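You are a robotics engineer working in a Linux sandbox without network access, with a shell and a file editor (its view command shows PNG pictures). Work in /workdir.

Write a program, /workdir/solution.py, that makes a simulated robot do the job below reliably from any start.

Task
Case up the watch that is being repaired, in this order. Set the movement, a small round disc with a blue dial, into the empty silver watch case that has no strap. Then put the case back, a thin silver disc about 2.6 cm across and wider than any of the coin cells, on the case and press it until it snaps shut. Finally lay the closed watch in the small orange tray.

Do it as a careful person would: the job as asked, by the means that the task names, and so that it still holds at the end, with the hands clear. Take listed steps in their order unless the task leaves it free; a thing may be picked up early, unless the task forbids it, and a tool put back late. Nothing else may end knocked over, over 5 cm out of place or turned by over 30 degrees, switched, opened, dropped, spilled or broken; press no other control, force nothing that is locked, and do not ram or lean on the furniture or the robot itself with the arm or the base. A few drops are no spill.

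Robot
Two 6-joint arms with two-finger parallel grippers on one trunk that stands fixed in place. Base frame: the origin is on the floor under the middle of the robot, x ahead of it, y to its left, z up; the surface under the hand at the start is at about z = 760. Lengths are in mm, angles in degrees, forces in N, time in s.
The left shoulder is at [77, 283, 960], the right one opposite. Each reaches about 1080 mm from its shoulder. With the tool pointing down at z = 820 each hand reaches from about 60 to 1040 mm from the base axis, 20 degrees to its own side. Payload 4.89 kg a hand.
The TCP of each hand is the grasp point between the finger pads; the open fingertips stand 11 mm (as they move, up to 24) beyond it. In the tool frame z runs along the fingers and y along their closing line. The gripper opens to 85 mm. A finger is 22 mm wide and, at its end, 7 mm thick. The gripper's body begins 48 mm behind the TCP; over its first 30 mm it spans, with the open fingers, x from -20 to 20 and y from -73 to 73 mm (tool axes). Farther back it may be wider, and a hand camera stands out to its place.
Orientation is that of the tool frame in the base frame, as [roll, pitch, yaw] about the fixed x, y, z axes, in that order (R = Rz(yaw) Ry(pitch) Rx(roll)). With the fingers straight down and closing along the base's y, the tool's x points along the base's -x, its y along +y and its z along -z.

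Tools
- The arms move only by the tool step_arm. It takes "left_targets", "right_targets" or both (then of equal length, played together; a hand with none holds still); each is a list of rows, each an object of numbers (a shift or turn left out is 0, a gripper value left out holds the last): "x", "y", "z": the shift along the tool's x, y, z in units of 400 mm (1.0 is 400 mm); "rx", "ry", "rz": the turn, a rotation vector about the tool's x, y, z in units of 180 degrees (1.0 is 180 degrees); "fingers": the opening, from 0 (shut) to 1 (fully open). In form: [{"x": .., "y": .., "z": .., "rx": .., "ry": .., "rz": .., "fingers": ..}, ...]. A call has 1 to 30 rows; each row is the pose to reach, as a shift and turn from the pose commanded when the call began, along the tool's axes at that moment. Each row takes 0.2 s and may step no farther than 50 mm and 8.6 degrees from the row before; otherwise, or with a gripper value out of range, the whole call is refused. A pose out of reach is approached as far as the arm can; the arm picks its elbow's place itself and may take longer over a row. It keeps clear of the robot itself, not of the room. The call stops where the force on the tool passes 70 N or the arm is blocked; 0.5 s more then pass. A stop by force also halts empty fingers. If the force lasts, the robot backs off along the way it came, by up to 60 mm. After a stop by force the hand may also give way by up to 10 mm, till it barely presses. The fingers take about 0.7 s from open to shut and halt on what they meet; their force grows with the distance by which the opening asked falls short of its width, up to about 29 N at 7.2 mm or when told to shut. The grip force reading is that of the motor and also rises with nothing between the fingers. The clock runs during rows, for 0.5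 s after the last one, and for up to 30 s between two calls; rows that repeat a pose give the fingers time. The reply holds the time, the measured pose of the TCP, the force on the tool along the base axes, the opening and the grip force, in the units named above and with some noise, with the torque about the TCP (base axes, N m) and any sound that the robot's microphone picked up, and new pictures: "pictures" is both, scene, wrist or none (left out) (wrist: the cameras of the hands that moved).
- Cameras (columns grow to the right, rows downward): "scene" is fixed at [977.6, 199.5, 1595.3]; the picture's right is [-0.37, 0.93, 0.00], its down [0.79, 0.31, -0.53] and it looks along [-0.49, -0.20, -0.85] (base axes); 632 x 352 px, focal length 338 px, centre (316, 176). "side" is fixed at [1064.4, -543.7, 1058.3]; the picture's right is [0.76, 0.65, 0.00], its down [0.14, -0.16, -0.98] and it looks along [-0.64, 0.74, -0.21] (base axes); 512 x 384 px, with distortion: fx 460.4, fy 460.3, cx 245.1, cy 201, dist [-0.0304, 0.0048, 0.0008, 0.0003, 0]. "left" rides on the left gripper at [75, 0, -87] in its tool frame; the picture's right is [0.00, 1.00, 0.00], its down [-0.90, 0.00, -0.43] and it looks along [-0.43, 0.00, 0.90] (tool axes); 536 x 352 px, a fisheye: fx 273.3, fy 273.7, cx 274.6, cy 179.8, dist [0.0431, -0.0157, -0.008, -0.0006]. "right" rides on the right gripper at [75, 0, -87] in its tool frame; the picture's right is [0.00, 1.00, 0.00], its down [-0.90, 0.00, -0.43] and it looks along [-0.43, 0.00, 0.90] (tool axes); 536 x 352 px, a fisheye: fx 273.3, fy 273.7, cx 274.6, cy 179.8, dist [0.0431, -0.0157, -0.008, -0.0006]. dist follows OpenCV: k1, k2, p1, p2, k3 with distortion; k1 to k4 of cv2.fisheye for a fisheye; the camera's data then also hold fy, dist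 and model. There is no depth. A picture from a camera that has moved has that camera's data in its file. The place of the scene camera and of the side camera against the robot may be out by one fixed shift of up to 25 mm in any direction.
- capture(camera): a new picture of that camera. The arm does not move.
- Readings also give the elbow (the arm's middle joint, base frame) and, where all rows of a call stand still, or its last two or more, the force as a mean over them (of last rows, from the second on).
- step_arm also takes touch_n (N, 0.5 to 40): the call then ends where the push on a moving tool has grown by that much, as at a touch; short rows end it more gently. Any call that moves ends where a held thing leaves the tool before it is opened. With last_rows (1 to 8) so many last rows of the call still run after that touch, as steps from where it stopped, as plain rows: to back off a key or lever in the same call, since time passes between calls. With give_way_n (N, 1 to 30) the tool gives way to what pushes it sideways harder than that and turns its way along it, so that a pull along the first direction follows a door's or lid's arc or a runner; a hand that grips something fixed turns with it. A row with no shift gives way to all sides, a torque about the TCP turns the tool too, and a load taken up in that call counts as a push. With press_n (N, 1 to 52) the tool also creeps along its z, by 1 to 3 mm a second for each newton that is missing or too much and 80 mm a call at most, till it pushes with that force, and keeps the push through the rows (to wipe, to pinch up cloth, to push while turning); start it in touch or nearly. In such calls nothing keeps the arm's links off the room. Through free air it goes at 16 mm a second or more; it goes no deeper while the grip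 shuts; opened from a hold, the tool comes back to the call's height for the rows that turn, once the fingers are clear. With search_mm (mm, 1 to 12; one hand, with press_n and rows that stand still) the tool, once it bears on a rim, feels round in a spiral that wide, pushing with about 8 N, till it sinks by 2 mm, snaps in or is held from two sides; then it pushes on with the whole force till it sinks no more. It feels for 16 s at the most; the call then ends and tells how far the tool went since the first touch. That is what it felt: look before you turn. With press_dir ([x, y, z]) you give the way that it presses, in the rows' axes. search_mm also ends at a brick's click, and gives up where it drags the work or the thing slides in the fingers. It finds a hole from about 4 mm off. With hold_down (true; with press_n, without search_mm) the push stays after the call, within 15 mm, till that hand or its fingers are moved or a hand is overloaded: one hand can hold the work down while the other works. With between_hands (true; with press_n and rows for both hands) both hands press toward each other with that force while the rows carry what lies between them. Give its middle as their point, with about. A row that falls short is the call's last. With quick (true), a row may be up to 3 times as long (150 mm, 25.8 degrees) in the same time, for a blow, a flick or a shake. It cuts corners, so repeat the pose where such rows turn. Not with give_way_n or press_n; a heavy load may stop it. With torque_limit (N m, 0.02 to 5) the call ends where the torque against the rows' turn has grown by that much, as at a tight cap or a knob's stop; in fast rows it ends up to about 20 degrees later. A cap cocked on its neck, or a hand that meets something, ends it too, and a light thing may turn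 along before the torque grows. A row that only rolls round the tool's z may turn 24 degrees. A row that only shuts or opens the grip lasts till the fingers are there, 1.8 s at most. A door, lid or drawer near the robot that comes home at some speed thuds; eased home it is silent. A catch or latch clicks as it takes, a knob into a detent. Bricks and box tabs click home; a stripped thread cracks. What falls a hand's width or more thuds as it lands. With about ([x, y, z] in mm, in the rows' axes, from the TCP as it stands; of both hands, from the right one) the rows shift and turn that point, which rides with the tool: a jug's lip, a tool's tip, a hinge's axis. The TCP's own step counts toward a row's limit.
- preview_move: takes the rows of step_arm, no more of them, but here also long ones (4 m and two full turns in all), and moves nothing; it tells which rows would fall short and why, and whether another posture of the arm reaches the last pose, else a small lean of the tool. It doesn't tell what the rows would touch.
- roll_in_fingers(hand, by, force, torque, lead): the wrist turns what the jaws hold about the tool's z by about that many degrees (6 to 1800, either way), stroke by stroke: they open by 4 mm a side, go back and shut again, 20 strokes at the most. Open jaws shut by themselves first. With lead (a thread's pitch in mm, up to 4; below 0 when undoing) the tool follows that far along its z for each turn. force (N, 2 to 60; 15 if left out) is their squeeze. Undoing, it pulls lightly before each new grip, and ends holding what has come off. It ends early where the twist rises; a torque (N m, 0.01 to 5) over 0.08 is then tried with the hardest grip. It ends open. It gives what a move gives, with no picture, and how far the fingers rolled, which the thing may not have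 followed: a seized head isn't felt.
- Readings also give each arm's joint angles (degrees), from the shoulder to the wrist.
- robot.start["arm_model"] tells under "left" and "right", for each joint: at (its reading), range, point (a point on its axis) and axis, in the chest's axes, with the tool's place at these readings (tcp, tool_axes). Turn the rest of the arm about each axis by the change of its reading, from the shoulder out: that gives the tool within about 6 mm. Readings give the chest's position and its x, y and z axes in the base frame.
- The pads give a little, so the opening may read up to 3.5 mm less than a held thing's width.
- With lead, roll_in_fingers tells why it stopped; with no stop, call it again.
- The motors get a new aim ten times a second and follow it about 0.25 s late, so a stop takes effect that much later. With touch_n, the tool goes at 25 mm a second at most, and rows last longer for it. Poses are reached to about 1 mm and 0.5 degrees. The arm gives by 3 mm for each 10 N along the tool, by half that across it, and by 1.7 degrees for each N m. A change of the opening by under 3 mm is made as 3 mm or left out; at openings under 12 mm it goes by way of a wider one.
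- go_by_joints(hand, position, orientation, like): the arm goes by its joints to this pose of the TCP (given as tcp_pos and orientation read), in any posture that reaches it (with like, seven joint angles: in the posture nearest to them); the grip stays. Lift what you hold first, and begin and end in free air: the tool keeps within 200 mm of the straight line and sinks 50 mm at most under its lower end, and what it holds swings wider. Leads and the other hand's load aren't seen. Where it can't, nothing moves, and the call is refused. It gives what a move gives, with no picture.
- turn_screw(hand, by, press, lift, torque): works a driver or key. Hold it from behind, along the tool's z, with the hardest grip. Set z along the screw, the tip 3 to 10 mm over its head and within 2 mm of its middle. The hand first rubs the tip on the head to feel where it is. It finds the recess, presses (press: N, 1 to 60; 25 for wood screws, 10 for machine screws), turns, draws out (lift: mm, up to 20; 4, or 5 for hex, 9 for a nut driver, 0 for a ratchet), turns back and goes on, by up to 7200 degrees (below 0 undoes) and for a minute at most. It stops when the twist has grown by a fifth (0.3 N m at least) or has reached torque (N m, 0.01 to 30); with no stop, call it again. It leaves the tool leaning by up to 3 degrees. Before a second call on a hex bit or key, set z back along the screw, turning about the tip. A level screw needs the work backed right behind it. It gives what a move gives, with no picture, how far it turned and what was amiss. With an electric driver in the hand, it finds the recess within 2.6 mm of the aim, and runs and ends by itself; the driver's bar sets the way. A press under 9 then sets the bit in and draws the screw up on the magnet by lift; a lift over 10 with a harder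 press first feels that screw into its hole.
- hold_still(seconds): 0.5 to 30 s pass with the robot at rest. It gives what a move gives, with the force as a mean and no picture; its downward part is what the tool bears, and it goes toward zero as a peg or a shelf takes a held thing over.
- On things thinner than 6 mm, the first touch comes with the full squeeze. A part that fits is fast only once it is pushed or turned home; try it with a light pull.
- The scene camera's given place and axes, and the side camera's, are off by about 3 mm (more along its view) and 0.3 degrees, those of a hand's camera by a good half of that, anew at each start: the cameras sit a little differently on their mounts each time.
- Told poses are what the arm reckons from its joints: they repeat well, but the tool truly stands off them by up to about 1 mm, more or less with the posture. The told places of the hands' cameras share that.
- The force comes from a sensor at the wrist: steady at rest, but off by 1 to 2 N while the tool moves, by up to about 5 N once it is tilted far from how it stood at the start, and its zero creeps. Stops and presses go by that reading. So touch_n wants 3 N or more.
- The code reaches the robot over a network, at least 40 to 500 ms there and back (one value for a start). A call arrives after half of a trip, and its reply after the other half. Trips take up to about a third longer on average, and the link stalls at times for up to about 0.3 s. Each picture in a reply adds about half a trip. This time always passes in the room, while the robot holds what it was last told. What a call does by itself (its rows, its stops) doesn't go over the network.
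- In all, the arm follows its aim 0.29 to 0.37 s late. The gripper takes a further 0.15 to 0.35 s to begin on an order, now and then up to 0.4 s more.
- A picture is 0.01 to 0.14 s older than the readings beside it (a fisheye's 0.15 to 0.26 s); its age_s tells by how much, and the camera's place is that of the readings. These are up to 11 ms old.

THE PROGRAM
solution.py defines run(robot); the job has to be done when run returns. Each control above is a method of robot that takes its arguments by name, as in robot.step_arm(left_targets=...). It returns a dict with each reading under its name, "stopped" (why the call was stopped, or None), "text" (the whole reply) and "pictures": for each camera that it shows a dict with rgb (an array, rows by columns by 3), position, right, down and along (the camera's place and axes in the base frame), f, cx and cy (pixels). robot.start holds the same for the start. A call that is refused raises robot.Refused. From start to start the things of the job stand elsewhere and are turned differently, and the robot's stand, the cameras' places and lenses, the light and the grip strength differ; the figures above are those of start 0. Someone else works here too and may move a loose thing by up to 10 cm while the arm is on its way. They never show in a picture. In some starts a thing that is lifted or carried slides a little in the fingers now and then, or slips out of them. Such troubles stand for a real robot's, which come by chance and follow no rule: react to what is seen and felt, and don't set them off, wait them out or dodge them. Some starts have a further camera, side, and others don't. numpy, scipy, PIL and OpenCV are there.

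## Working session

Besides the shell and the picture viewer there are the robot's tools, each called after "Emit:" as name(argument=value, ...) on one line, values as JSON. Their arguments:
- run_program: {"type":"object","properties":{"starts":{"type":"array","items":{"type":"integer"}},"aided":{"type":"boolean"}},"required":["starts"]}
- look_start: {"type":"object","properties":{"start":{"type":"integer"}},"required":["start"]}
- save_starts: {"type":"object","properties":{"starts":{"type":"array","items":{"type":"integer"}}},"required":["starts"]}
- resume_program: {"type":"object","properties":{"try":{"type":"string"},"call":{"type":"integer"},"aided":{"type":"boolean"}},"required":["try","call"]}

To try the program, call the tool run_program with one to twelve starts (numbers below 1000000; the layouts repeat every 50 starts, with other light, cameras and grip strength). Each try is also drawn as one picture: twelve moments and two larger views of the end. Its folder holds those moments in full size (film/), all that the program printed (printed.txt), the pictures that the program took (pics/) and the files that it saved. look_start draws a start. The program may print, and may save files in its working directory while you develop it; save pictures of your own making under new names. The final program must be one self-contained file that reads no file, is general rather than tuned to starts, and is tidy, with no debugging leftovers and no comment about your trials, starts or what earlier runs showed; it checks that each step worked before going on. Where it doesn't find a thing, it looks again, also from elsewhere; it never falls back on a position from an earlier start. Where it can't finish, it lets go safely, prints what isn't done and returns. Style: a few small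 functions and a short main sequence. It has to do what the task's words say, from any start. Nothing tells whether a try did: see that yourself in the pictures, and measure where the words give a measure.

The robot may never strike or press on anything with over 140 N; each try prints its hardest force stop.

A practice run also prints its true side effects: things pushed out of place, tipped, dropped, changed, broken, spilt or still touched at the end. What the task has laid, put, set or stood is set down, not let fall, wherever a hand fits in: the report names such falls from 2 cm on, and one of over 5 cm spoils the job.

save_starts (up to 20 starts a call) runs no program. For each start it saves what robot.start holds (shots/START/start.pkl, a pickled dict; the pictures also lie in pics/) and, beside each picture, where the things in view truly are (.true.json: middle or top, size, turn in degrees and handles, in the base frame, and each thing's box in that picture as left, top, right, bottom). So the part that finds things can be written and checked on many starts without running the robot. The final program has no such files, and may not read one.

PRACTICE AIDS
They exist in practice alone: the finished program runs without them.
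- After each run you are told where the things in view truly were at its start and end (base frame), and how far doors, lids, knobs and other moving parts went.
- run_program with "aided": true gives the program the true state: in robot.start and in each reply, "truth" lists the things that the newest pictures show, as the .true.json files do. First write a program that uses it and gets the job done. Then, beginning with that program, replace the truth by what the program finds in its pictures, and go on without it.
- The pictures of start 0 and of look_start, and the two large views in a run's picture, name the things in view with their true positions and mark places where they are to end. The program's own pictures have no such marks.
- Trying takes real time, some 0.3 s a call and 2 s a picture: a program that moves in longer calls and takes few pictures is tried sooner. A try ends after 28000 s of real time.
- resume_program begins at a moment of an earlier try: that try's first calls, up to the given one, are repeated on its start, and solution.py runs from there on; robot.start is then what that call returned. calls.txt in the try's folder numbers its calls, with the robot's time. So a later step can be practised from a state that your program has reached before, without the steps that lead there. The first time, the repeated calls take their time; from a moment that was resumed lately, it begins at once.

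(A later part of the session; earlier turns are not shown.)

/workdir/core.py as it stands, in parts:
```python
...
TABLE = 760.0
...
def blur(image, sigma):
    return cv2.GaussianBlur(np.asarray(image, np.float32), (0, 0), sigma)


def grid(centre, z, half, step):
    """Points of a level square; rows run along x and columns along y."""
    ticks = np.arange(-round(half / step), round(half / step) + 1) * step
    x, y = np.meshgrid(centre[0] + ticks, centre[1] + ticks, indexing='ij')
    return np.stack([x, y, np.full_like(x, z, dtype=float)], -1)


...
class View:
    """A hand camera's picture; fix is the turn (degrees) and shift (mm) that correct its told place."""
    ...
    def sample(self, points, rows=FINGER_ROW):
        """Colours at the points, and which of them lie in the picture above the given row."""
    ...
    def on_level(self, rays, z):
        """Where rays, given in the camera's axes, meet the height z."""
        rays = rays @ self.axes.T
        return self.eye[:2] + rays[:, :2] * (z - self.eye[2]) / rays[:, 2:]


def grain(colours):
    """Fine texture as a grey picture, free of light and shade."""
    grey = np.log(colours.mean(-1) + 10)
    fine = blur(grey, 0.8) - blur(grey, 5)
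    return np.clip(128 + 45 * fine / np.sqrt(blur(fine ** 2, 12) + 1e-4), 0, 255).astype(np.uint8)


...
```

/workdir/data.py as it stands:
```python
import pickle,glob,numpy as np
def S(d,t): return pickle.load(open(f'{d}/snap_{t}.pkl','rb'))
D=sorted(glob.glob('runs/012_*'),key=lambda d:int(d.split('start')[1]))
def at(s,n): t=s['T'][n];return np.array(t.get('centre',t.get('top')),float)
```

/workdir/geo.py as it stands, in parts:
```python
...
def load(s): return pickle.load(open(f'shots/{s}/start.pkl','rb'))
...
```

Emit:
run_program(starts=[7,9,10,15,18,20,21,32,36,39], aided=true)

```text
start 7: the program ran to its end; ended at 124 s after 88 calls; force stops 0; side effects: none; picture: runs/022_start7/film.png
truly, at the start (base frame, mm): watch movement middle [817.0, 109.0, 762.0], turned 90.0 degrees; watch case well top [420.0, -80.0, 763.0], turned 127.0 degrees; watch case middle [420.0, -80.0, 763.0], turned -155.0 degrees; orange parts tray top [423.0, -180.0, 763.0], turned 110.0 degrees; lid middle [817.0, -284.0, 860.0], turned 170.0 degrees; scent bottle middle [740.0, -284.0, 809.0], turned 85.0 degrees; display stand middle [697.0, -125.0, 794.0], turned 52.0 degrees; oil bottle middle [817.0, -284.0, 811.0], turned 170.0 degrees; press lever middle [739.0, 266.0, 850.0], turned to 0.0 degrees (shut -59.0, open 7.0); frosted cap middle [794.0, -254.0, 772.0], turned 90.0 degrees; tape roll middle [683.0, -98.0, 784.0], turned 90.0 degrees; lid middle [515.0, -375.0, 970.0], turned 90.0 degrees; mint pack lid middle [831.0, -190.0, 771.0], turned to -0.0 degrees (shut 0.0, open 130.0); paper receipt middle [809.0, -179.0, 760.0], its own corners [[759.0, -204.0, 760.0], [807.0, -235.0, 760.0], [860.0, -153.0, 760.0], [812.0, -122.0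, 760.0]], 100% lying open; mobile phone middle [761.0, 228.0, 826.0], turned 51.0 degrees; eyeglass loupe middle [550.0, -200.0, 776.0], turned 90.0 degrees
truly, at the end (base frame, mm): watch movement middle [817.0, 109.0, 762.0], turned 90.0 degrees; watch case well top [420.0, -80.0, 763.0], turned 127.0 degrees; watch case middle [420.0, -80.0, 763.0], turned -155.0 degrees; orange parts tray top [423.0, -180.0, 763.0], turned 110.0 degrees; parts tray middle [423.0, -180.0, 769.0], turned 106.0 degrees; case back middle [365.0, 220.0, 771.0], turned 90.0 degrees; bar box lid middle [529.0, 50.0, 777.0], turned to -0.0 degrees (shut 0.0, open 170.0); black cap middle [365.0, 220.0, 765.0], turned 90.0 degrees; spring bar box middle [528.0, 50.0, 768.0], turned 90.0 degrees; movement holder middle [525.0, -135.0, 765.0], turned 90.0 degrees; black watch short strap middle [567.0, -42.0, 762.0], turned to 0.6 degrees (shut -100.0, open 35.0); eyeglass loupe middle [550.0, -200.0, 776.0], turned 90.0 degrees; black chronograph middle [624.0, -31.0, 766.0], turned 99.0 degrees; cleaner cover middle [593.0, -740.0, 861.0], turned to -0.0 degrees (shut 0.0, open 100.0); black watch head middle [635.0, 106.0, 766.0], turned 120.0 degrees; lid middle [515.0, -375.0, 970.0], turned 90.0 degrees
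truly, parts that move: press lever turns from -59 (shut) to 7 (open) degrees: 0 at the start, 0 to 0 on the way, 0 at the end; mint pack lid turns from 0 (shut) to 130 (open) degrees: -0 at the start, -0 to -0 on the way, -0 at the end; press ram slides from -14 (shut) to 2 (open) mm: 0 at the start, 0 to 0 on the way, 0 at the end; cell box lid turns from 0 (shut) to 150 (open) degrees: -0 at the start, -0 to -0 on the way, -0 at the end; clove pack lid turns from 0 (shut) to 130 (open) degrees: 0 at the start, 0 to 0 on the way, 0 at the end; black watch short strap turns from -100 (shut) to 35 (open) degrees: 0.6 at the start, 0.6 to 0.6 on the way, 0.6 at the end; bar box lid turns from 0 (shut) to 170 (open) degrees: -0 at the start, -0 to -0 on the way, -0 at the end; cleaner cover turns from 0 (shut) to 100 (open) degrees: -0 at the start, -0 to -0 on the way, -0 at the end

start 9: the program ran to its end; ended at 101 s after 88 calls; force stops 0; side effects: none; picture: runs/022_start9/film.png
truly, at the start (base frame, mm): watch movement middle [817.0, 109.0, 762.0], turned 90.0 degrees; watch case well top [279.0, 83.0, 763.0], turned 168.0 degrees; watch case middle [279.0, 83.0, 763.0], turned -114.0 degrees; orange parts tray top [393.0, 102.0, 763.0], turned 139.0 degrees; blue watch long strap middle [526.0, 394.0, 762.0], turned to -0.1 degrees (shut -100.0, open 35.0); lid middle [622.0, 488.0, 801.0], turned 76.0 degrees; stopped watch middle [520.0, 330.0, 765.0], turned 176.0 degrees; bar box lid middle [529.0, 50.0, 777.0], turned to -0.0 degrees (shut 0.0, open 170.0); black watch short strap middle [567.0, -42.0, 762.0], turned to 0.6 degrees (shut -100.0, open 35.0); black chronograph middle [624.0, -31.0, 766.0], turned 99.0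 degrees; spring bar box middle [528.0, 50.0, 768.0], turned 90.0 degrees; blue watch short strap middle [518.0, 277.0, 762.0], turned to -0.0 degrees (shut -100.0, open 35.0); clear tub middle [622.0, 488.0, 781.0], turned 76.0 degrees; tape roll middle [683.0, -98.0, 784.0], turned 90.0 degrees; bracelet watch middle [670.0, 65.0, 773.0], turned 28.0 degrees; strap buckle middle [666.0, 30.0, 764.0], turned 100.0 degrees
truly, at the end (base frame, mm): watch movement middle [817.0, 109.0, 762.0], turned 90.0 degrees; watch case well top [279.0, 83.0, 763.0], turned 168.0 degrees; watch case middle [279.0, 83.0, 763.0], turned -114.0 degrees; orange parts tray top [393.0, 102.0, 763.0], turned 139.0 degrees; movement holder middle [525.0, -135.0, 765.0], turned 90.0 degrees; eyeglass loupe middle [550.0, -200.0, 776.0], turned 90.0 degrees; parts tray middle [393.0, 102.0, 769.0], turned 135.0 degrees; water bottle middle [515.0, -375.0, 866.0], turned 90.0 degrees; lid middle [515.0, -375.0, 970.0], turned 90.0 degrees; black watch short strap middle [567.0, -42.0, 762.0], turned to 0.6 degrees (shut -100.0, open 35.0); bar box lid middle [529.0, 50.0, 777.0], turned to -0.0 degrees (shut 0.0, open 170.0); spring bar box middle [528.0, 50.0, 768.0], turned 90.0 degrees; cleaner cover middle [593.0, -740.0, 861.0], turned to -0.0 degrees (shut 0.0, open 100.0); black chronograph middle [624.0, -31.0, 766.0], turned 99.0 degrees; tester arm middle [547.0, -535.0, 819.0], turned to -0.0 degrees (shut 0.0, open 36.0); plastic beaker middle [515.0, -460.0, 815.0], turned 90.0 degrees
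truly, parts that move: blue watch long strap turns from -100 (shut) to 35 (open) degrees: -0.1 at the start, -0.1 to -0.1 on the way, -0.1 at the end; bar box lid turns from 0 (shut) to 170 (open) degrees: -0 at the start, -0 to -0 on the way, -0 at the end; black watch short strap turns from -100 (shut) to 35 (open) degrees: 0.6 at the start, 0.6 to 0.6 on the way, 0.6 at the end; blue watch short strap turns from -100 (shut) to 35 (open) degrees: -0 at the start, -0 to -0 on the way, -0 at the end; black watch long strap turns from -100 (shut) to 35 (open) degrees: -0.3 at the start, -0.3 to -0.3 on the way, -0.3 at the end; mint pack lid turns from 0 (shut) to 130 (open) degrees: -0 at the start, -0 to -0 on the way, -0 at the end; clove pack lid turns from 0 (shut) to 130 (open) degrees: 0 at the start, 0 to 0 on the way, 0 at the end; cleaner cover turns from 0 (shut) to 100 (open) degrees: -0 at the start, -0 to -0 on the way, -0 at the end

start 10: the program ran to its end; ended at 105 s after 88 calls; force stops 0; side effects: none; picture: runs/022_start10/film.png
truly, at the start (base frame, mm): watch movement middle [817.0, 159.0, 762.0], turned 90.0 degrees; watch case well top [316.0, 132.0, 763.0], turned 139.0 degrees; watch case middle [316.0, 132.0, 763.0], turned -143.0 degrees; orange parts tray top [423.0, -282.0, 763.0], turned -22.0 degrees; lid middle [817.0, -234.0, 860.0], turned 170.0 degrees; lid middle [515.0, -325.0, 970.0], turned 90.0 degrees; scent bottle middle [740.0, -234.0, 809.0], turned 85.0 degrees; oil bottle middle [817.0, -234.0, 811.0], turned 170.0 degrees; press lever middle [739.0, 316.0, 850.0], turned to 0.0 degrees (shut -59.0, open 7.0); display stand middle [697.0, -75.0, 794.0], turned 52.0 degrees; frosted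 cap middle [794.0, -204.0, 772.0], turned 90.0 degrees; water bottle middle [515.0, -325.0, 866.0], turned 90.0 degrees; cell box lid middle [656.0, 266.0, 781.0], turned to -0.0 degrees (shut 0.0, open 150.0); press ram middle [705.0, 274.0, 801.0], slid to 0.0 (shut -14.0, open 2.0); heart mirror middle [646.0, 201.0, 773.0], turned 90.0 degrees; eyeglass loupe middle [550.0, -150.0, 776.0], turned 90.0 degrees
truly, at the end (base frame, mm): watch movement middle [817.0, 159.0, 762.0], turned 90.0 degrees; watch case well top [316.0, 132.0, 763.0], turned 139.0 degrees; watch case middle [316.0, 132.0, 763.0], turned -143.0 degrees; orange parts tray top [423.0, -282.0, 763.0], turned -22.0 degrees; movement holder middle [525.0, -85.0, 765.0], turned 90.0 degrees; bar box lid middle [529.0, 100.0, 777.0], turned to -0.0 degrees (shut 0.0, open 170.0); spring bar box middle [528.0, 100.0, 768.0], turned 90.0 degrees; black watch short strap middle [567.0, 8.0, 762.0], turned to 0.6 degrees (shut -100.0, open 35.0); eyeglass loupe middle [550.0, -150.0, 776.0], turned 90.0 degrees; black chronograph middle [624.0, 19.0, 766.0], turned 99.0 degrees; case back middle [365.0, 270.0, 771.0], turned 90.0 degrees; black cap middle [365.0, 270.0, 765.0], turned 90.0 degrees; parts tray middle [423.0, -282.0, 769.0], turned -26.0 degrees; strap buckle middle [666.0, 80.0, 764.0], turned 100.0 degrees; tape roll middle [683.0, -48.0, 784.0], turned 90.0 degrees; black watch head middle [635.0, 156.0, 766.0], turned 120.0 degrees
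truly, parts that move: press lever turns from -59 (shut) to 7 (open) degrees: 0 at the start, 0 to 0 on the way, 0 at the end; cell box lid turns from 0 (shut) to 150 (open) degrees: -0 at the start, -0 to -0 on the way, -0 at the end; press ram slides from -14 (shut) to 2 (open) mm: 0 at the start, 0 to 0 on the way, 0 at the end; brown watch short strap turns from -100 (shut) to 35 (open) degrees: -0 at the start, -0 to -0 on the way, -0 at the end; mint pack lid turns from 0 (shut) to 130 (open) degrees: -0 at the start, -0 to -0 on the way, -0 at the end; clove pack lid turns from 0 (shut) to 130 (open) degrees: 0 at the start, 0 to 0 on the way, 0 at the end; black watch short strap turns from -100 (shut) to 35 (open) degrees: 0.6 at the start, 0.6 to 0.6 on the way, 0.6 at the end; tester arm turns from 0 (shut) to 36 (open) degrees: -0 at the start, -0 to -0 on the way, -0 at the end

start 15: the program ran to its end; ended at 136 s after 88 calls; force stops 0; side effects: none; picture: runs/022_start15/film.png
truly, at the start (base frame, mm): watch movement middle [863.0, 48.0, 762.0], turned 141.0 degrees; watch case well top [452.0, 81.0, 763.0], turned 131.0 degrees; watch case middle [452.0, 81.0, 763.0], turned -151.0 degrees; orange parts tray top [439.0, -326.0, 763.0], turned -39.0 degrees; lid middle [565.0, -425.0, 970.0], turned 90.0 degrees; movement holder middle [575.0, -185.0, 765.0], turned 90.0 degrees; eyeglass loupe middle [600.0, -250.0, 776.0], turned 90.0 degrees; blue watch short strap middle [568.0, 227.0, 762.0], turned to -0.0 degrees (shut -100.0, open 35.0); case back middle [415.0, 170.0, 771.0], turned 90.0 degrees; black cap middle [415.0, 170.0, 765.0], turned 90.0 degrees; stopped watch middle [570.0, 280.0, 765.0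], turned 176.0 degrees; black watch short strap middle [617.0, -92.0, 762.0], turned to 0.6 degrees (shut -100.0, open 35.0); heart mirror middle [696.0, 101.0, 773.0], turned 90.0 degrees; cell box lid middle [706.0, 166.0, 781.0], turned to -0.0 degrees (shut 0.0, open 150.0); bar box lid middle [579.0, 0.0, 777.0], turned to -0.0 degrees (shut 0.0, open 170.0); water bottle middle [565.0, -425.0, 866.0], turned 90.0 degrees
truly, at the end (base frame, mm): watch movement middle [863.0, 48.0, 762.0], turned 141.0 degrees; watch case well top [452.0, 81.0, 763.0], turned 131.0 degrees; watch case middle [452.0, 81.0, 763.0], turned -151.0 degrees; orange parts tray top [439.0, -326.0, 763.0], turned -39.0 degrees; case back middle [415.0, 170.0, 771.0], turned 90.0 degrees; black cap middle [415.0, 170.0, 765.0], turned 90.0 degrees; blue watch long strap middle [576.0, 344.0, 762.0], turned to -0.1 degrees (shut -100.0, open 35.0); stopped watch middle [570.0, 280.0, 765.0], turned 176.0 degrees; blue watch short strap middle [568.0, 227.0, 762.0], turned to -0.0 degrees (shut -100.0, open 35.0); lid middle [565.0, -425.0, 970.0], turned 90.0 degrees; lid middle [672.0, 438.0, 801.0], turned 76.0 degrees; tester arm middle [597.0, -585.0, 819.0], turned to -0.0 degrees (shut 0.0, open 36.0); clear tub middle [672.0, 438.0, 781.0], turned 76.0 degrees; cleaner cover middle [643.0, -790.0, 861.0], turned to -0.0 degrees (shut 0.0, open 100.0); plastic beaker middle [565.0, -510.0, 815.0], turned 90.0 degrees; leather strap middle [705.0, 362.0, 762.0], turned 158.0 degrees
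truly, parts that move: blue watch short strap turns from -100 (shut) to 35 (open) degrees: -0 at the start, -0 to -0 on the way, -0 at the end; black watch short strap turns from -100 (shut) to 35 (open) degrees: 0.6 at the start, 0.6 to 0.6 on the way, 0.6 at the end; cell box lid turns from 0 (shut) to 150 (open) degrees: -0 at the start, -0 to -0 on the way, -0 at the end; bar box lid turns from 0 (shut) to 170 (open) degrees: -0 at the start, -0 to -0 on the way, -0 at the end; mint pack lid turns from 0 (shut) to 130 (open) degrees: -0 at the start, -0 to -0 on the way, -0 at the end; clove pack lid turns from 0 (shut) to 130 (open) degrees: 0 at the start, 0 to 0 on the way, 0 at the end; black watch long strap turns from -100 (shut) to 35 (open) degrees: -0.3 at the start, -0.3 to -0.3 on the way, -0.3 at the end; mesh strap middle turns from -90 (shut) to 90 (open) degrees: 0 at the start, 0 to 0 on the way, 0 at the end

start 18: the program ran to its end; ended at 114 s after 88 calls; force stops 0; side effects: none; picture: runs/022_start18/film.png
truly, at the start (base frame, mm): watch movement middle [809.0, 5.0, 762.0], turned -133.0 degrees; watch case well top [468.0, 172.0, 763.0], turned -81.0 degrees; watch case middle [468.0, 172.0, 763.0], turned -3.0 degrees; orange parts tray top [443.0, -286.0, 763.0], turned 138.0 degrees; lid middle [816.0, 389.0, 968.0], turned 70.0 degrees; press lever middle [739.0, 216.0, 850.0], turned to 0.0 degrees (shut -59.0, open 7.0); drink bottle middle [816.0, 389.0, 866.0], turned 70.0 degrees; resin watch short strap middle [818.0, 338.0, 796.0], turned to 0.0 degrees (shut -10.0, open 80.0); mobile phone middle [761.0, 178.0, 826.0], turned 51.0 degrees; parts bag middle [732.0, 289.0, 765.0], its own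 corners [[759.0, 275.0, 763.0], [756.0, 307.0, 765.0], [708.0, 304.0, 766.0], [709.0, 272.0, 767.0]], 100% lying open; spare movement middle [737.0, 288.0, 762.0], turned 91.0 degrees; clear bag middle [741.0, 365.0, 767.0], its own corners [[771.0, 300.0, 763.0], [813.0, 357.0, 765.0], [712.0, 429.0, 767.0], [671.0, 370.0, 768.0]], 100% lying open; eyeglass loupe middle [550.0, -250.0, 776.0], turned 90.0 degrees; steel watch head middle [760.0, 348.0, 764.0], turned 54.0 degrees; stand clip middle [769.0, 258.0, 770.0], turned 40.0 degrees; leather strap end middle [704.0, 343.0, 762.0], turned to 0.0 degrees (shut -70.0, open 70.0)
truly, at the end (base frame, mm): watch movement middle [809.0, 5.0, 762.0], turned -133.0 degrees; watch case well top [468.0, 172.0, 763.0], turned -81.0 degrees; watch case middle [468.0, 172.0, 763.0], turned -3.0 degrees; orange parts tray top [443.0, -286.0, 763.0], turned 138.0 degrees; case back middle [365.0, 170.0, 771.0], turned 90.0 degrees; black cap middle [365.0, 170.0, 765.0], turned 90.0 degrees; blue watch long strap middle [526.0, 344.0, 762.0], turned to -0.1 degrees (shut -100.0, open 35.0); stopped watch middle [520.0, 280.0, 765.0], turned 176.0 degrees; blue watch short strap middle [518.0, 227.0, 762.0], turned to -0.0 degrees (shut -100.0, open 35.0); lid middle [515.0, -425.0, 970.0], turned 90.0 degrees; lid middle [622.0, 438.0, 801.0], turned 76.0 degrees; clear tub middle [622.0, 438.0, 781.0], turned 76.0 degrees; tester arm middle [547.0, -585.0, 819.0], turned to -0.0 degrees (shut 0.0, open 36.0); cleaner cover middle [593.0, -790.0, 861.0], turned to -0.0 degrees (shut 0.0, open 100.0); leather strap middle [655.0, 362.0, 762.0], turned 158.0 degrees; worn strap middle [660.0, 397.0, 761.0], turned 79.0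 degrees
truly, parts that move: press lever turns from -59 (shut) to 7 (open) degrees: 0 at the start, 0 to 0 on the way, 0 at the end; resin watch short strap turns from -10 (shut) to 80 (open) degrees: 0 at the start, 0 to 0 on the way, 0 at the end; leather strap end turns from -70 (shut) to 70 (open) degrees: 0 at the start, 0 to 0 on the way, 0 at the end; black watch short strap turns from -100 (shut) to 35 (open) degrees: 0.6 at the start, 0.6 to 0.6 on the way, 0.6 at the end; resin watch long strap turns from -10 (shut) to 80 (open) degrees: -0 at the start, -0 to -0 on the way, -0 at the end; press ram slides from -14 (shut) to 2 (open) mm: 0 at the start, 0 to 0 on the way, 0 at the end; clove pack lid turns from 0 (shut) to 130 (open) degrees: 0 at the start, 0 to 0 on the way, 0 at the end; mint pack lid turns from 0 (shut) to 130 (open) degrees: -0 at the start, -0 to -0 on the way, -0 at the end

start 20: the program ran to its end; ended at 102 s after 88 calls; force stops 0; side effects: none; picture: runs/022_start20/film.png
truly, at the start (base frame, mm): watch movement middle [645.0, 268.0, 762.0], turned 24.0 degrees; watch case well top [279.0, 62.0, 763.0], turned 73.0 degrees; watch case middle [279.0, 62.0, 763.0], turned 151.0 degrees; orange parts tray top [389.0, -378.0, 763.0], turned 113.0 degrees; blue watch short strap middle [518.0, 277.0, 762.0], turned to -0.0 degrees (shut -100.0, open 35.0); stopped watch middle [520.0, 330.0, 765.0], turned 176.0 degrees; cell box lid middle [656.0, 216.0, 781.0], turned to -0.0 degrees (shut 0.0, open 150.0); lid middle [515.0, -375.0, 970.0], turned 90.0 degrees; press lever middle [739.0, 266.0, 850.0], turned to 0.0 degrees (shut -59.0, open 7.0); heart mirror middle [646.0, 151.0, 773.0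], turned 90.0 degrees; cell box middle [656.0, 216.0, 770.0], turned 82.0 degrees; press ram middle [705.0, 224.0, 801.0], slid to 0.0 (shut -14.0, open 2.0); blue watch long strap middle [526.0, 394.0, 762.0], turned to -0.1 degrees (shut -100.0, open 35.0); case press middle [719.0, 241.0, 808.0], turned 52.0 degrees; mobile phone middle [761.0, 228.0, 826.0], turned 51.0 degrees; case back middle [365.0, 220.0, 771.0], turned 90.0 degrees
truly, at the end (base frame, mm): watch movement middle [645.0, 268.0, 762.0], turned 24.0 degrees; watch case well top [279.0, 62.0, 763.0], turned 73.0 degrees; watch case middle [279.0, 62.0, 763.0], turned 151.0 degrees; orange parts tray top [389.0, -378.0, 763.0], turned 113.0 degrees; movement holder middle [525.0, -135.0, 765.0], turned 90.0 degrees; parts tray middle [389.0, -378.0, 769.0], turned 109.0 degrees; eyeglass loupe middle [550.0, -200.0, 776.0], turned 90.0 degrees; water bottle middle [515.0, -375.0, 866.0], turned 90.0 degrees; lid middle [515.0, -375.0, 970.0], turned 90.0 degrees; black watch short strap middle [567.0, -42.0, 762.0], turned to 0.6 degrees (shut -100.0, open 35.0); bar box lid middle [529.0, 50.0, 777.0], turned to -0.0 degrees (shut 0.0, open 170.0); spring bar box middle [528.0, 50.0, 768.0], turned 90.0 degrees; cleaner cover middle [593.0, -740.0, 861.0], turned to -0.0 degrees (shut 0.0, open 100.0); black chronograph middle [624.0, -31.0, 766.0], turned 99.0 degrees; tester arm middle [547.0, -535.0, 819.0], turned to -0.0 degrees (shut 0.0, open 36.0); plastic beaker middle [515.0, -460.0, 815.0], turned 90.0 degrees
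truly, parts that move: blue watch short strap turns from -100 (shut) to 35 (open) degrees: -0 at the start, -0 to -0 on the way, -0 at the end; cell box lid turns from 0 (shut) to 150 (open) degrees: -0 at the start, -0 to -0 on the way, -0 at the end; press lever turns from -59 (shut) to 7 (open) degrees: 0 at the start, 0 to 0 on the way, 0 at the end; press ram slides from -14 (shut) to 2 (open) mm: 0 at the start, 0 to 0 on the way, 0 at the end; blue watch long strap turns from -100 (shut) to 35 (open) degrees: -0.1 at the start, -0.1 to -0.1 on the way, -0.1 at the end; black watch short strap turns from -100 (shut) to 35 (open) degrees: 0.6 at the start, 0.6 to 0.6 on the way, 0.6 at the end; bar box lid turns from 0 (shut) to 170 (open) degrees: -0 at the start, -0 to -0 on the way, -0 at the end; mint pack lid turns from 0 (shut) to 130 (open) degrees: -0 at the start, -0 to -0 on the way, -0 at the end

start 21: the program ran to its end; ended at 96 s after 88 calls; force stops 0; side effects: none; picture: runs/022_start21/film.png
truly, at the start (base frame, mm): watch movement middle [819.0, 52.0, 762.0], turned 23.0 degrees; watch case well top [312.0, -142.0, 763.0], turned 28.0 degrees; watch case middle [312.0, -142.0, 763.0], turned 106.0 degrees; orange parts tray top [402.0, -120.0, 763.0], turned -71.0 degrees; eyeglass loupe middle [550.0, -250.0, 776.0], turned 90.0 degrees; lid middle [515.0, -425.0, 970.0], turned 90.0 degrees; movement holder middle [525.0, -185.0, 765.0], turned 90.0 degrees; water bottle middle [515.0, -425.0, 866.0], turned 90.0 degrees; tape roll middle [683.0, -148.0, 784.0], turned 90.0 degrees; display stand middle [697.0, -175.0, 794.0], turned 52.0 degrees; scent bottle middle [740.0, -334.0, 809.0], turned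 85.0 degrees; black watch short strap middle [567.0, -92.0, 762.0], turned to 0.6 degrees (shut -100.0, open 35.0); black chronograph middle [624.0, -81.0, 766.0], turned 99.0 degrees; lid middle [817.0, -334.0, 860.0], turned 170.0 degrees; mesh strap middle [692.0, -79.0, 764.0], turned 70.0 degrees; press lever middle [739.0, 216.0, 850.0], turned to 0.0 degrees (shut -59.0, open 7.0)
truly, at the end (base frame, mm): watch movement middle [819.0, 52.0, 762.0], turned 23.0 degrees; watch case well top [312.0, -142.0, 763.0], turned 28.0 degrees; watch case middle [312.0, -142.0, 763.0], turned 106.0 degrees; orange parts tray top [402.0, -120.0, 763.0], turned -71.0 degrees; blue watch long strap middle [526.0, 344.0, 762.0], turned to -0.1 degrees (shut -100.0, open 35.0); stopped watch middle [520.0, 280.0, 765.0], turned 176.0 degrees; case back middle [365.0, 170.0, 771.0], turned 90.0 degrees; black cap middle [365.0, 170.0, 765.0], turned 90.0 degrees; blue watch short strap middle [518.0, 227.0, 762.0], turned to -0.0 degrees (shut -100.0, open 35.0); lid middle [622.0, 438.0, 801.0], turned 76.0 degrees; clear tub middle [622.0, 438.0, 781.0], turned 76.0 degrees; leather strap middle [655.0, 362.0, 762.0], turned 158.0 degrees; worn strap middle [660.0, 397.0, 761.0], turned 79.0 degrees; worn strap middle [673.0, 328.0, 761.0], turned -10.0 degrees; worn strap end middle [666.0, 428.0, 761.0], turned to -0.1 degrees (shut -70.0, open 70.0); leather strap middle middle [681.0, 353.0, 762.0], turned to 0.0 degrees (shut -70.0, open 70.0)
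truly, parts that move: black watch short strap turns from -100 (shut) to 35 (open) degrees: 0.6 at the start, 0.6 to 0.6 on the way, 0.6 at the end; press lever turns from -59 (shut) to 7 (open) degrees: 0 at the start, 0 to 0 on the way, 0 at the end; cell box lid turns from 0 (shut) to 150 (open) degrees: -0 at the start, -0 to -0 on the way, -0 at the end; blue watch short strap turns from -100 (shut) to 35 (open) degrees: -0 at the start, -0 to -0 on the way, -0 at the end; press ram slides from -14 (shut) to 2 (open) mm: 0 at the start, 0 to 0 on the way, 0 at the end; clove pack lid turns from 0 (shut) to 130 (open) degrees: 0 at the start, 0 to 0 on the way, 0 at the end; mint pack lid turns from 0 (shut) to 130 (open) degrees: -0 at the start, -0 to -0 on the way, -0 at the end; buckle strap end turns from -100 (shut) to 100 (open) degrees: -0.3 at the start, -0.3 to -0.3 on the way, -0.3 at the end

start 32: the program ran to its end; ended at 134 s after 88 calls; force stops 0; side effects: none; picture: runs/022_start32/film.png
truly, at the start (base frame, mm): watch movement middle [801.0, 127.0, 762.0], turned 8.0 degrees; watch case well top [289.0, 251.0, 763.0], turned -121.0 degrees; watch case middle [289.0, 251.0, 763.0], turned -43.0 degrees; orange parts tray top [310.0, -296.0, 763.0], turned 23.0 degrees; lid middle [515.0, -325.0, 970.0], turned 90.0 degrees; eyeglass loupe middle [550.0, -150.0, 776.0], turned 90.0 degrees; movement holder middle [525.0, -85.0, 765.0], turned 90.0 degrees; blue watch short strap middle [518.0, 327.0, 762.0], turned to -0.0 degrees (shut -100.0, open 35.0); cell box lid middle [656.0, 266.0, 781.0], turned to -0.0 degrees (shut 0.0, open 150.0); water bottle middle [515.0, -325.0, 866.0], turned 90.0 degrees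; press lever middle [739.0, 316.0, 850.0], turned to 0.0 degrees (shut -59.0, open 7.0); stopped watch middle [520.0, 380.0, 765.0], turned 176.0 degrees; heart mirror middle [646.0, 201.0, 773.0], turned 90.0 degrees; press ram middle [705.0, 274.0, 801.0], slid to 0.0 (shut -14.0, open 2.0); cell box middle [656.0, 266.0, 770.0], turned 82.0 degrees; case press middle [719.0, 291.0, 808.0], turned 52.0 degrees
truly, at the end (base frame, mm): watch movement middle [801.0, 127.0, 762.0], turned 8.0 degrees; watch case well top [289.0, 251.0, 763.0], turned -121.0 degrees; watch case middle [289.0, 251.0, 763.0], turned -43.0 degrees; orange parts tray top [310.0, -296.0, 763.0], turned 23.0 degrees; movement holder middle [525.0, -85.0, 765.0], turned 90.0 degrees; bar box lid middle [529.0, 100.0, 777.0], turned to -0.0 degrees (shut 0.0, open 170.0); spring bar box middle [528.0, 100.0, 768.0], turned 90.0 degrees; black watch short strap middle [567.0, 8.0, 762.0], turned to 0.6 degrees (shut -100.0, open 35.0); case back middle [365.0, 270.0, 771.0], turned 90.0 degrees; black cap middle [365.0, 270.0, 765.0], turned 90.0 degrees; eyeglass loupe middle [550.0, -150.0, 776.0], turned 90.0 degrees; parts tray middle [310.0, -296.0, 769.0], turned 19.0 degrees; black chronograph middle [624.0, 19.0, 766.0], turned 99.0 degrees; cleaner cover middle [593.0, -690.0, 861.0], turned to -0.0 degrees (shut 0.0, open 100.0); black watch head middle [635.0, 156.0, 766.0], turned 120.0 degrees; water bottle middle [515.0, -325.0, 866.0], turned 90.0 degrees
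truly, parts that move: blue watch short strap turns from -100 (shut) to 35 (open) degrees: -0 at the start, -0 to -0 on the way, -0 at the end; cell box lid turns from 0 (shut) to 150 (open) degrees: -0 at the start, -0 to -0 on the way, -0 at the end; press lever turns from -59 (shut) to 7 (open) degrees: 0 at the start, 0 to 0 on the way, 0 at the end; press ram slides from -14 (shut) to 2 (open) mm: 0 at the start, 0 to 0 on the way, 0 at the end; black watch short strap turns from -100 (shut) to 35 (open) degrees: 0.6 at the start, 0.6 to 0.6 on the way, 0.6 at the end; bar box lid turns from 0 (shut) to 170 (open) degrees: -0 at the start, -0 to -0 on the way, -0 at the end; mint pack lid turns from 0 (shut) to 130 (open) degrees: -0 at the start, -0 to -0 on the way, -0 at the end; clove pack lid turns from 0 (shut) to 130 (open) degrees: 0 at the start, 0 to 0 on the way, 0 at the end

start 36: the program ran to its end; ended at 121 s after 88 calls; force stops 0; side effects: none; picture: runs/022_start36/film.png
truly, at the start (base frame, mm): watch movement middle [811.0, 32.0, 762.0], turned 144.0 degrees; watch case well top [378.0, -54.0, 763.0], turned -115.0 degrees; watch case middle [378.0, -54.0, 763.0], turned -37.0 degrees; orange parts tray top [419.0, -279.0, 763.0], turned 58.0 degrees; lid middle [515.0, -425.0, 970.0], turned 90.0 degrees; eyeglass loupe middle [550.0, -250.0, 776.0], turned 90.0 degrees; press lever middle [739.0, 216.0, 850.0], turned to 0.0 degrees (shut -59.0, open 7.0); movement holder middle [525.0, -185.0, 765.0], turned 90.0 degrees; water bottle middle [515.0, -425.0, 866.0], turned 90.0 degrees; cell box lid middle [656.0, 166.0, 781.0], turned to -0.0 degrees (shut 0.0, open 150.0); press ram middle [705.0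, 174.0, 801.0], slid to 0.0 (shut -14.0, open 2.0); blue watch short strap middle [518.0, 227.0, 762.0], turned to -0.0 degrees (shut -100.0, open 35.0); stopped watch middle [520.0, 280.0, 765.0], turned 176.0 degrees; parts tray middle [419.0, -279.0, 769.0], turned 54.0 degrees; black watch short strap middle [567.0, -92.0, 762.0], turned to 0.6 degrees (shut -100.0, open 35.0); mobile phone middle [761.0, 178.0, 826.0], turned 51.0 degrees
truly, at the end (base frame, mm): watch movement middle [811.0, 32.0, 762.0], turned 144.0 degrees; watch case well top [378.0, -54.0, 763.0], turned -115.0 degrees; watch case middle [378.0, -54.0, 763.0], turned -37.0 degrees; orange parts tray top [419.0, -279.0, 763.0], turned 58.0 degrees; blue watch long strap middle [526.0, 344.0, 762.0], turned to -0.1 degrees (shut -100.0, open 35.0); stopped watch middle [520.0, 280.0, 765.0], turned 176.0 degrees; case back middle [365.0, 170.0, 771.0], turned 90.0 degrees; black cap middle [365.0, 170.0, 765.0], turned 90.0 degrees; blue watch short strap middle [518.0, 227.0, 762.0], turned to -0.0 degrees (shut -100.0, open 35.0); lid middle [622.0, 438.0, 801.0], turned 76.0 degrees; clear tub middle [622.0, 438.0, 781.0], turned 76.0 degrees; leather strap middle [655.0, 362.0, 762.0], turned 158.0 degrees; worn strap middle [660.0, 397.0, 761.0], turned 79.0 degrees; worn strap middle [673.0, 328.0, 761.0], turned -10.0 degrees; worn strap end middle [666.0, 428.0, 761.0], turned to -0.1 degrees (shut -70.0, open 70.0); leather strap middle middle [681.0, 353.0, 762.0], turned to 0.0 degrees (shut -70.0, open 70.0)
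truly, parts that move: press lever turns from -59 (shut) to 7 (open) degrees: 0 at the start, 0 to 0 on the way, 0 at the end; cell box lid turns from 0 (shut) to 150 (open) degrees: -0 at the start, -0 to -0 on the way, -0 at the end; press ram slides from -14 (shut) to 2 (open) mm: 0 at the start, 0 to 0 on the way, 0 at the end; blue watch short strap turns from -100 (shut) to 35 (open) degrees: -0 at the start, -0 to -0 on the way, -0 at the end; black watch short strap turns from -100 (shut) to 35 (open) degrees: 0.6 at the start, 0.6 to 0.6 on the way, 0.6 at the end; bar box lid turns from 0 (shut) to 170 (open) degrees: -0 at the start, -0 to -0 on the way, -0 at the end; clove pack lid turns from 0 (shut) to 130 (open) degrees: 0 at the start, 0 to 0 on the way, 0 at the end; mint pack lid turns from 0 (shut) to 130 (open) degrees: -0 at the start, -0 to -0 on the way, -0 at the end

start 39: the program ran to its end; ended at 111 s after 88 calls; force stops 0; side effects: none; picture: runs/022_start39/film.png
truly, at the start (base frame, mm): watch movement middle [817.0, 59.0, 762.0], turned 90.0 degrees; watch case well top [296.0, 14.0, 763.0], turned -9.0 degrees; watch case middle [296.0, 14.0, 763.0], turned 69.0 degrees; orange parts tray top [409.0, -70.0, 763.0], turned -140.0 degrees; display stand middle [697.0, -175.0, 794.0], turned 52.0 degrees; lid middle [817.0, -334.0, 860.0], turned 170.0 degrees; tape roll middle [683.0, -148.0, 784.0], turned 90.0 degrees; scent bottle middle [740.0, -334.0, 809.0], turned 85.0 degrees; lid middle [816.0, 389.0, 968.0], turned 70.0 degrees; oil bottle middle [817.0, -334.0, 811.0], turned 170.0 degrees; press lever middle [739.0, 216.0, 850.0], turned to 0.0 degrees (shut -59.0, open 7.0); frosted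 cap middle [794.0, -304.0, 772.0], turned 90.0 degrees; red nozzle middle [745.0, -119.0, 764.0], turned 155.0 degrees; paper receipt middle [809.0, -229.0, 760.0], its own corners [[759.0, -254.0, 760.0], [807.0, -285.0, 760.0], [860.0, -203.0, 760.0], [812.0, -172.0, 760.0]], 100% lying open; mint pack lid middle [831.0, -240.0, 771.0], turned to -0.0 degrees (shut 0.0, open 130.0); eyeglass loupe middle [550.0, -250.0, 776.0], turned 90.0 degrees
truly, at the end (base frame, mm): watch movement middle [817.0, 59.0, 762.0], turned 90.0 degrees; watch case well top [296.0, 14.0, 763.0], turned -9.0 degrees; watch case middle [296.0, 14.0, 763.0], turned 69.0 degrees; orange parts tray top [409.0, -70.0, 763.0], turned -140.0 degrees; blue watch long strap middle [526.0, 344.0, 762.0], turned to -0.1 degrees (shut -100.0, open 35.0); stopped watch middle [520.0, 280.0, 765.0], turned 176.0 degrees; case back middle [365.0, 170.0, 771.0], turned 90.0 degrees; black cap middle [365.0, 170.0, 765.0], turned 90.0 degrees; blue watch short strap middle [518.0, 227.0, 762.0], turned to -0.0 degrees (shut -100.0, open 35.0); lid middle [622.0, 438.0, 801.0], turned 76.0 degrees; clear tub middle [622.0, 438.0, 781.0], turned 76.0 degrees; leather strap middle [655.0, 362.0, 762.0], turned 158.0 degrees; worn strap middle [660.0, 397.0, 761.0], turned 79.0 degrees; worn strap middle [673.0, 328.0, 761.0], turned -10.0 degrees; worn strap end middle [666.0, 428.0, 761.0], turned to -0.1 degrees (shut -70.0, open 70.0); leather strap middle middle [681.0, 353.0, 762.0], turned to 0.0 degrees (shut -70.0, open 70.0)
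truly, parts that move: press lever turns from -59 (shut) to 7 (open) degrees: 0 at the start, 0 to 0 on the way, 0 at the end; mint pack lid turns from 0 (shut) to 130 (open) degrees: -0 at the start, -0 to -0 on the way, -0 at the end; press ram slides from -14 (shut) to 2 (open) mm: 0 at the start, 0 to 0 on the way, 0 at the end; clove pack lid turns from 0 (shut) to 130 (open) degrees: 0 at the start, 0 to 0 on the way, 0 at the end; buckle strap end turns from -100 (shut) to 100 (open) degrees: -0.3 at the start, -0.3 to -0.3 on the way, -0.3 at the end; blue strap end turns from -100 (shut) to 100 (open) degrees: -0 at the start, -0 to -0 on the way, -0 at the end; black watch long strap turns from -100 (shut) to 35 (open) degrees: -0.3 at the start, -0.3 to -0.3 on the way, -0.3 at the end; black watch short strap turns from -100 (shut) to 35 (open) degrees: 0.6 at the start, 0.6 to 0.6 on the way, 0.6 at the end
```

```bash
cd /workdir
cat >> data.py <<'E'
E22=sorted(glob.glob('runs/022_*'),key=lambda d:int(d.split('start')[1]))
def O(d): return pickle.load(open(f'{d}/out.pkl','rb'))
def tat(T,n): t=T[n];return np.array(t.get('centre',t.get('top')),float)
E
cat > t7.py <<'E'
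from core import *;from data import *;import time
np.set_printoptions(precision=2,suppress=True,linewidth=200)
def grain_matches2(first, second, step=0.6):
    plane = grid(first.eye + [30, 0, 0], TABLE, 110, step)
    (a, in_a), (b, in_b) = first.sample(plane), second.sample(plane)
    a,b=grain(a),grain(b)
    shared = cv2.erode((in_a & in_b).astype(np.uint8), np.ones((25, 25)))
    specks = cv2.goodFeaturesToTrack(a, 300, 0.01, 8, mask=shared, blockSize=15)
    moved, found, error = cv2.calcOpticalFlowPyrLK(a, b, specks, None, winSize=(25, 25), maxLevel=2)
    good = (found[:, 0] == 1) & (error[:, 0] < 25)
    gx,gy=np.gradient(blur(a,1));ij=specks[good,0,::-1].astype(int)
    T=np.stack([np.stack([cv2.blur(p*q,(25,25))[tuple(ij.T)] for p in (gx,gy)],-1) for q in (gx,gy)],-1)
    T/=np.trace(T,axis1=1,axis2=2)[:,None,None]
    return [(plane[0, 0] + step * np.c_[cells[good, 0, ::-1], np.zeros(good.sum())] - view.eye) @ view.axes
            for cells, view in ((specks, first), (moved, second))]+[T]
def fit2(pictures,power,prior):
    def gaps(fix):
        g=[np.einsum('nij,nj->ni',T,View(pictures[0], fix).on_level(a, TABLE) - View(p, fix).on_level(b, TABLE)).ravel() if power else (View(pictures[0], fix).on_level(a, TABLE) - View(p, fix).on_level(b, TABLE)).ravel()
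                               for p, (a, b, T) in zip(pictures[1:], matches)]
        return np.concatenate(g+[np.tile(fix/[.2,.2,.2,1.5,1.5,2.5]*0.05,prior)])
    fix = np.zeros(6)
    for _ in range(2):
        matches = [grain_matches2(View(pictures[0], fix), View(p, fix)) for p in pictures[1:]]
        fix = optimize.least_squares(gaps, fix, loss='cauchy', f_scale=0.15).x
    return fix, np.median(np.abs(gaps(fix)))
def effect(p,f):
    v0=View(p,np.zeros(6));v=View(p,f);tcp=v0.eye+[75,0,-87];out=[]
    for P in (tcp+[0,0,-21],tcp+[-40,0,-40]):
        out.append(v.on_level(((P-v0.eye)@v0.axes)[None],P[2])[0]-P[:2])
    return np.r_[out[0],out[1]-out[0]]
if __name__=='__main__':
  for name,sel,power,prior in (('old',[0,1,2,3,5],0,0),('tensor',[0,1,2,3,5],1,0),('all',range(7),1,0),('all prior',range(7),1,30),('+y prior',[0,1,2,3,4],1,30)):
    F=[];Ef=[]
    for d in E22:
        o=O(d);f=[fit2([o[c][i] for i in sel],power,prior)[0] for c in ('cal0','cal1')];F.append(f);Ef.append([effect(o['cal0'][0],x) for x in f])
    F=np.array(F);Ef=np.array(Ef)
    print(name,'| mean',F.mean((0,1)),'sd',F.mean(1).std(0),'\n     repeat sd',np.sqrt(((F[:,0]-F[:,1])**2).mean(0)/2),'effect sd',Ef.mean(1).std(0),'repeat',np.sqrt(((Ef[:,0]-Ef[:,1])**2).mean(0)/2))
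E
time python t7.py
```

```text
old | mean [-0.07  0.2  -0.16 -0.21  0.54 -0.97] sd [0.17 0.15 0.24 1.34 0.63 0.94] 
     repeat sd [0.13 0.15 0.33 0.5  0.48 0.54] effect sd [0.84 1.29 0.32 0.19] repeat [0.25 0.15 0.2  0.26]
tensor | mean [-0.07  0.15 -0.24 -0.08  0.52 -0.98] sd [0.17 0.17 0.3  1.34 0.65 0.9 ] 
     repeat sd [0.13 0.31 0.46 0.97 0.67 0.91] effect sd [0.77 1.29 0.3  0.23] repeat [0.52 0.16 0.35 0.36]
all | mean [-0.07 -0.01  0.1   0.42  0.54 -0.93] sd [0.17 0.21 0.14 1.33 0.68 0.81] 
     repeat sd [0.13 0.24 0.33 0.74 0.62 0.61] effect sd [0.82 1.3  0.27 0.11] repeat [0.4  0.18 0.22 0.26]
all prior | mean [-0.07  0.01  0.05  0.37  0.55 -0.78] sd [0.16 0.19 0.1  1.33 0.68 0.85] 
     repeat sd [0.13 0.22 0.23 0.67 0.62 0.6 ] effect sd [0.8  1.29 0.27 0.08] repeat [0.4  0.17 0.21 0.18]
+y prior | mean [-0.06  0.02 -0.01  0.34  0.58 -1.64] sd [0.08 0.18 0.11 1.32 0.66 1.42] 
     repeat sd [0.1  0.21 0.16 0.61 0.3  2.17] effect sd [0.9  1.28 0.53 0.09] repeat [0.57 0.13 0.83 0.13]
real	0m45.586s
user	0m57.472s
sys	0m2.282s
```

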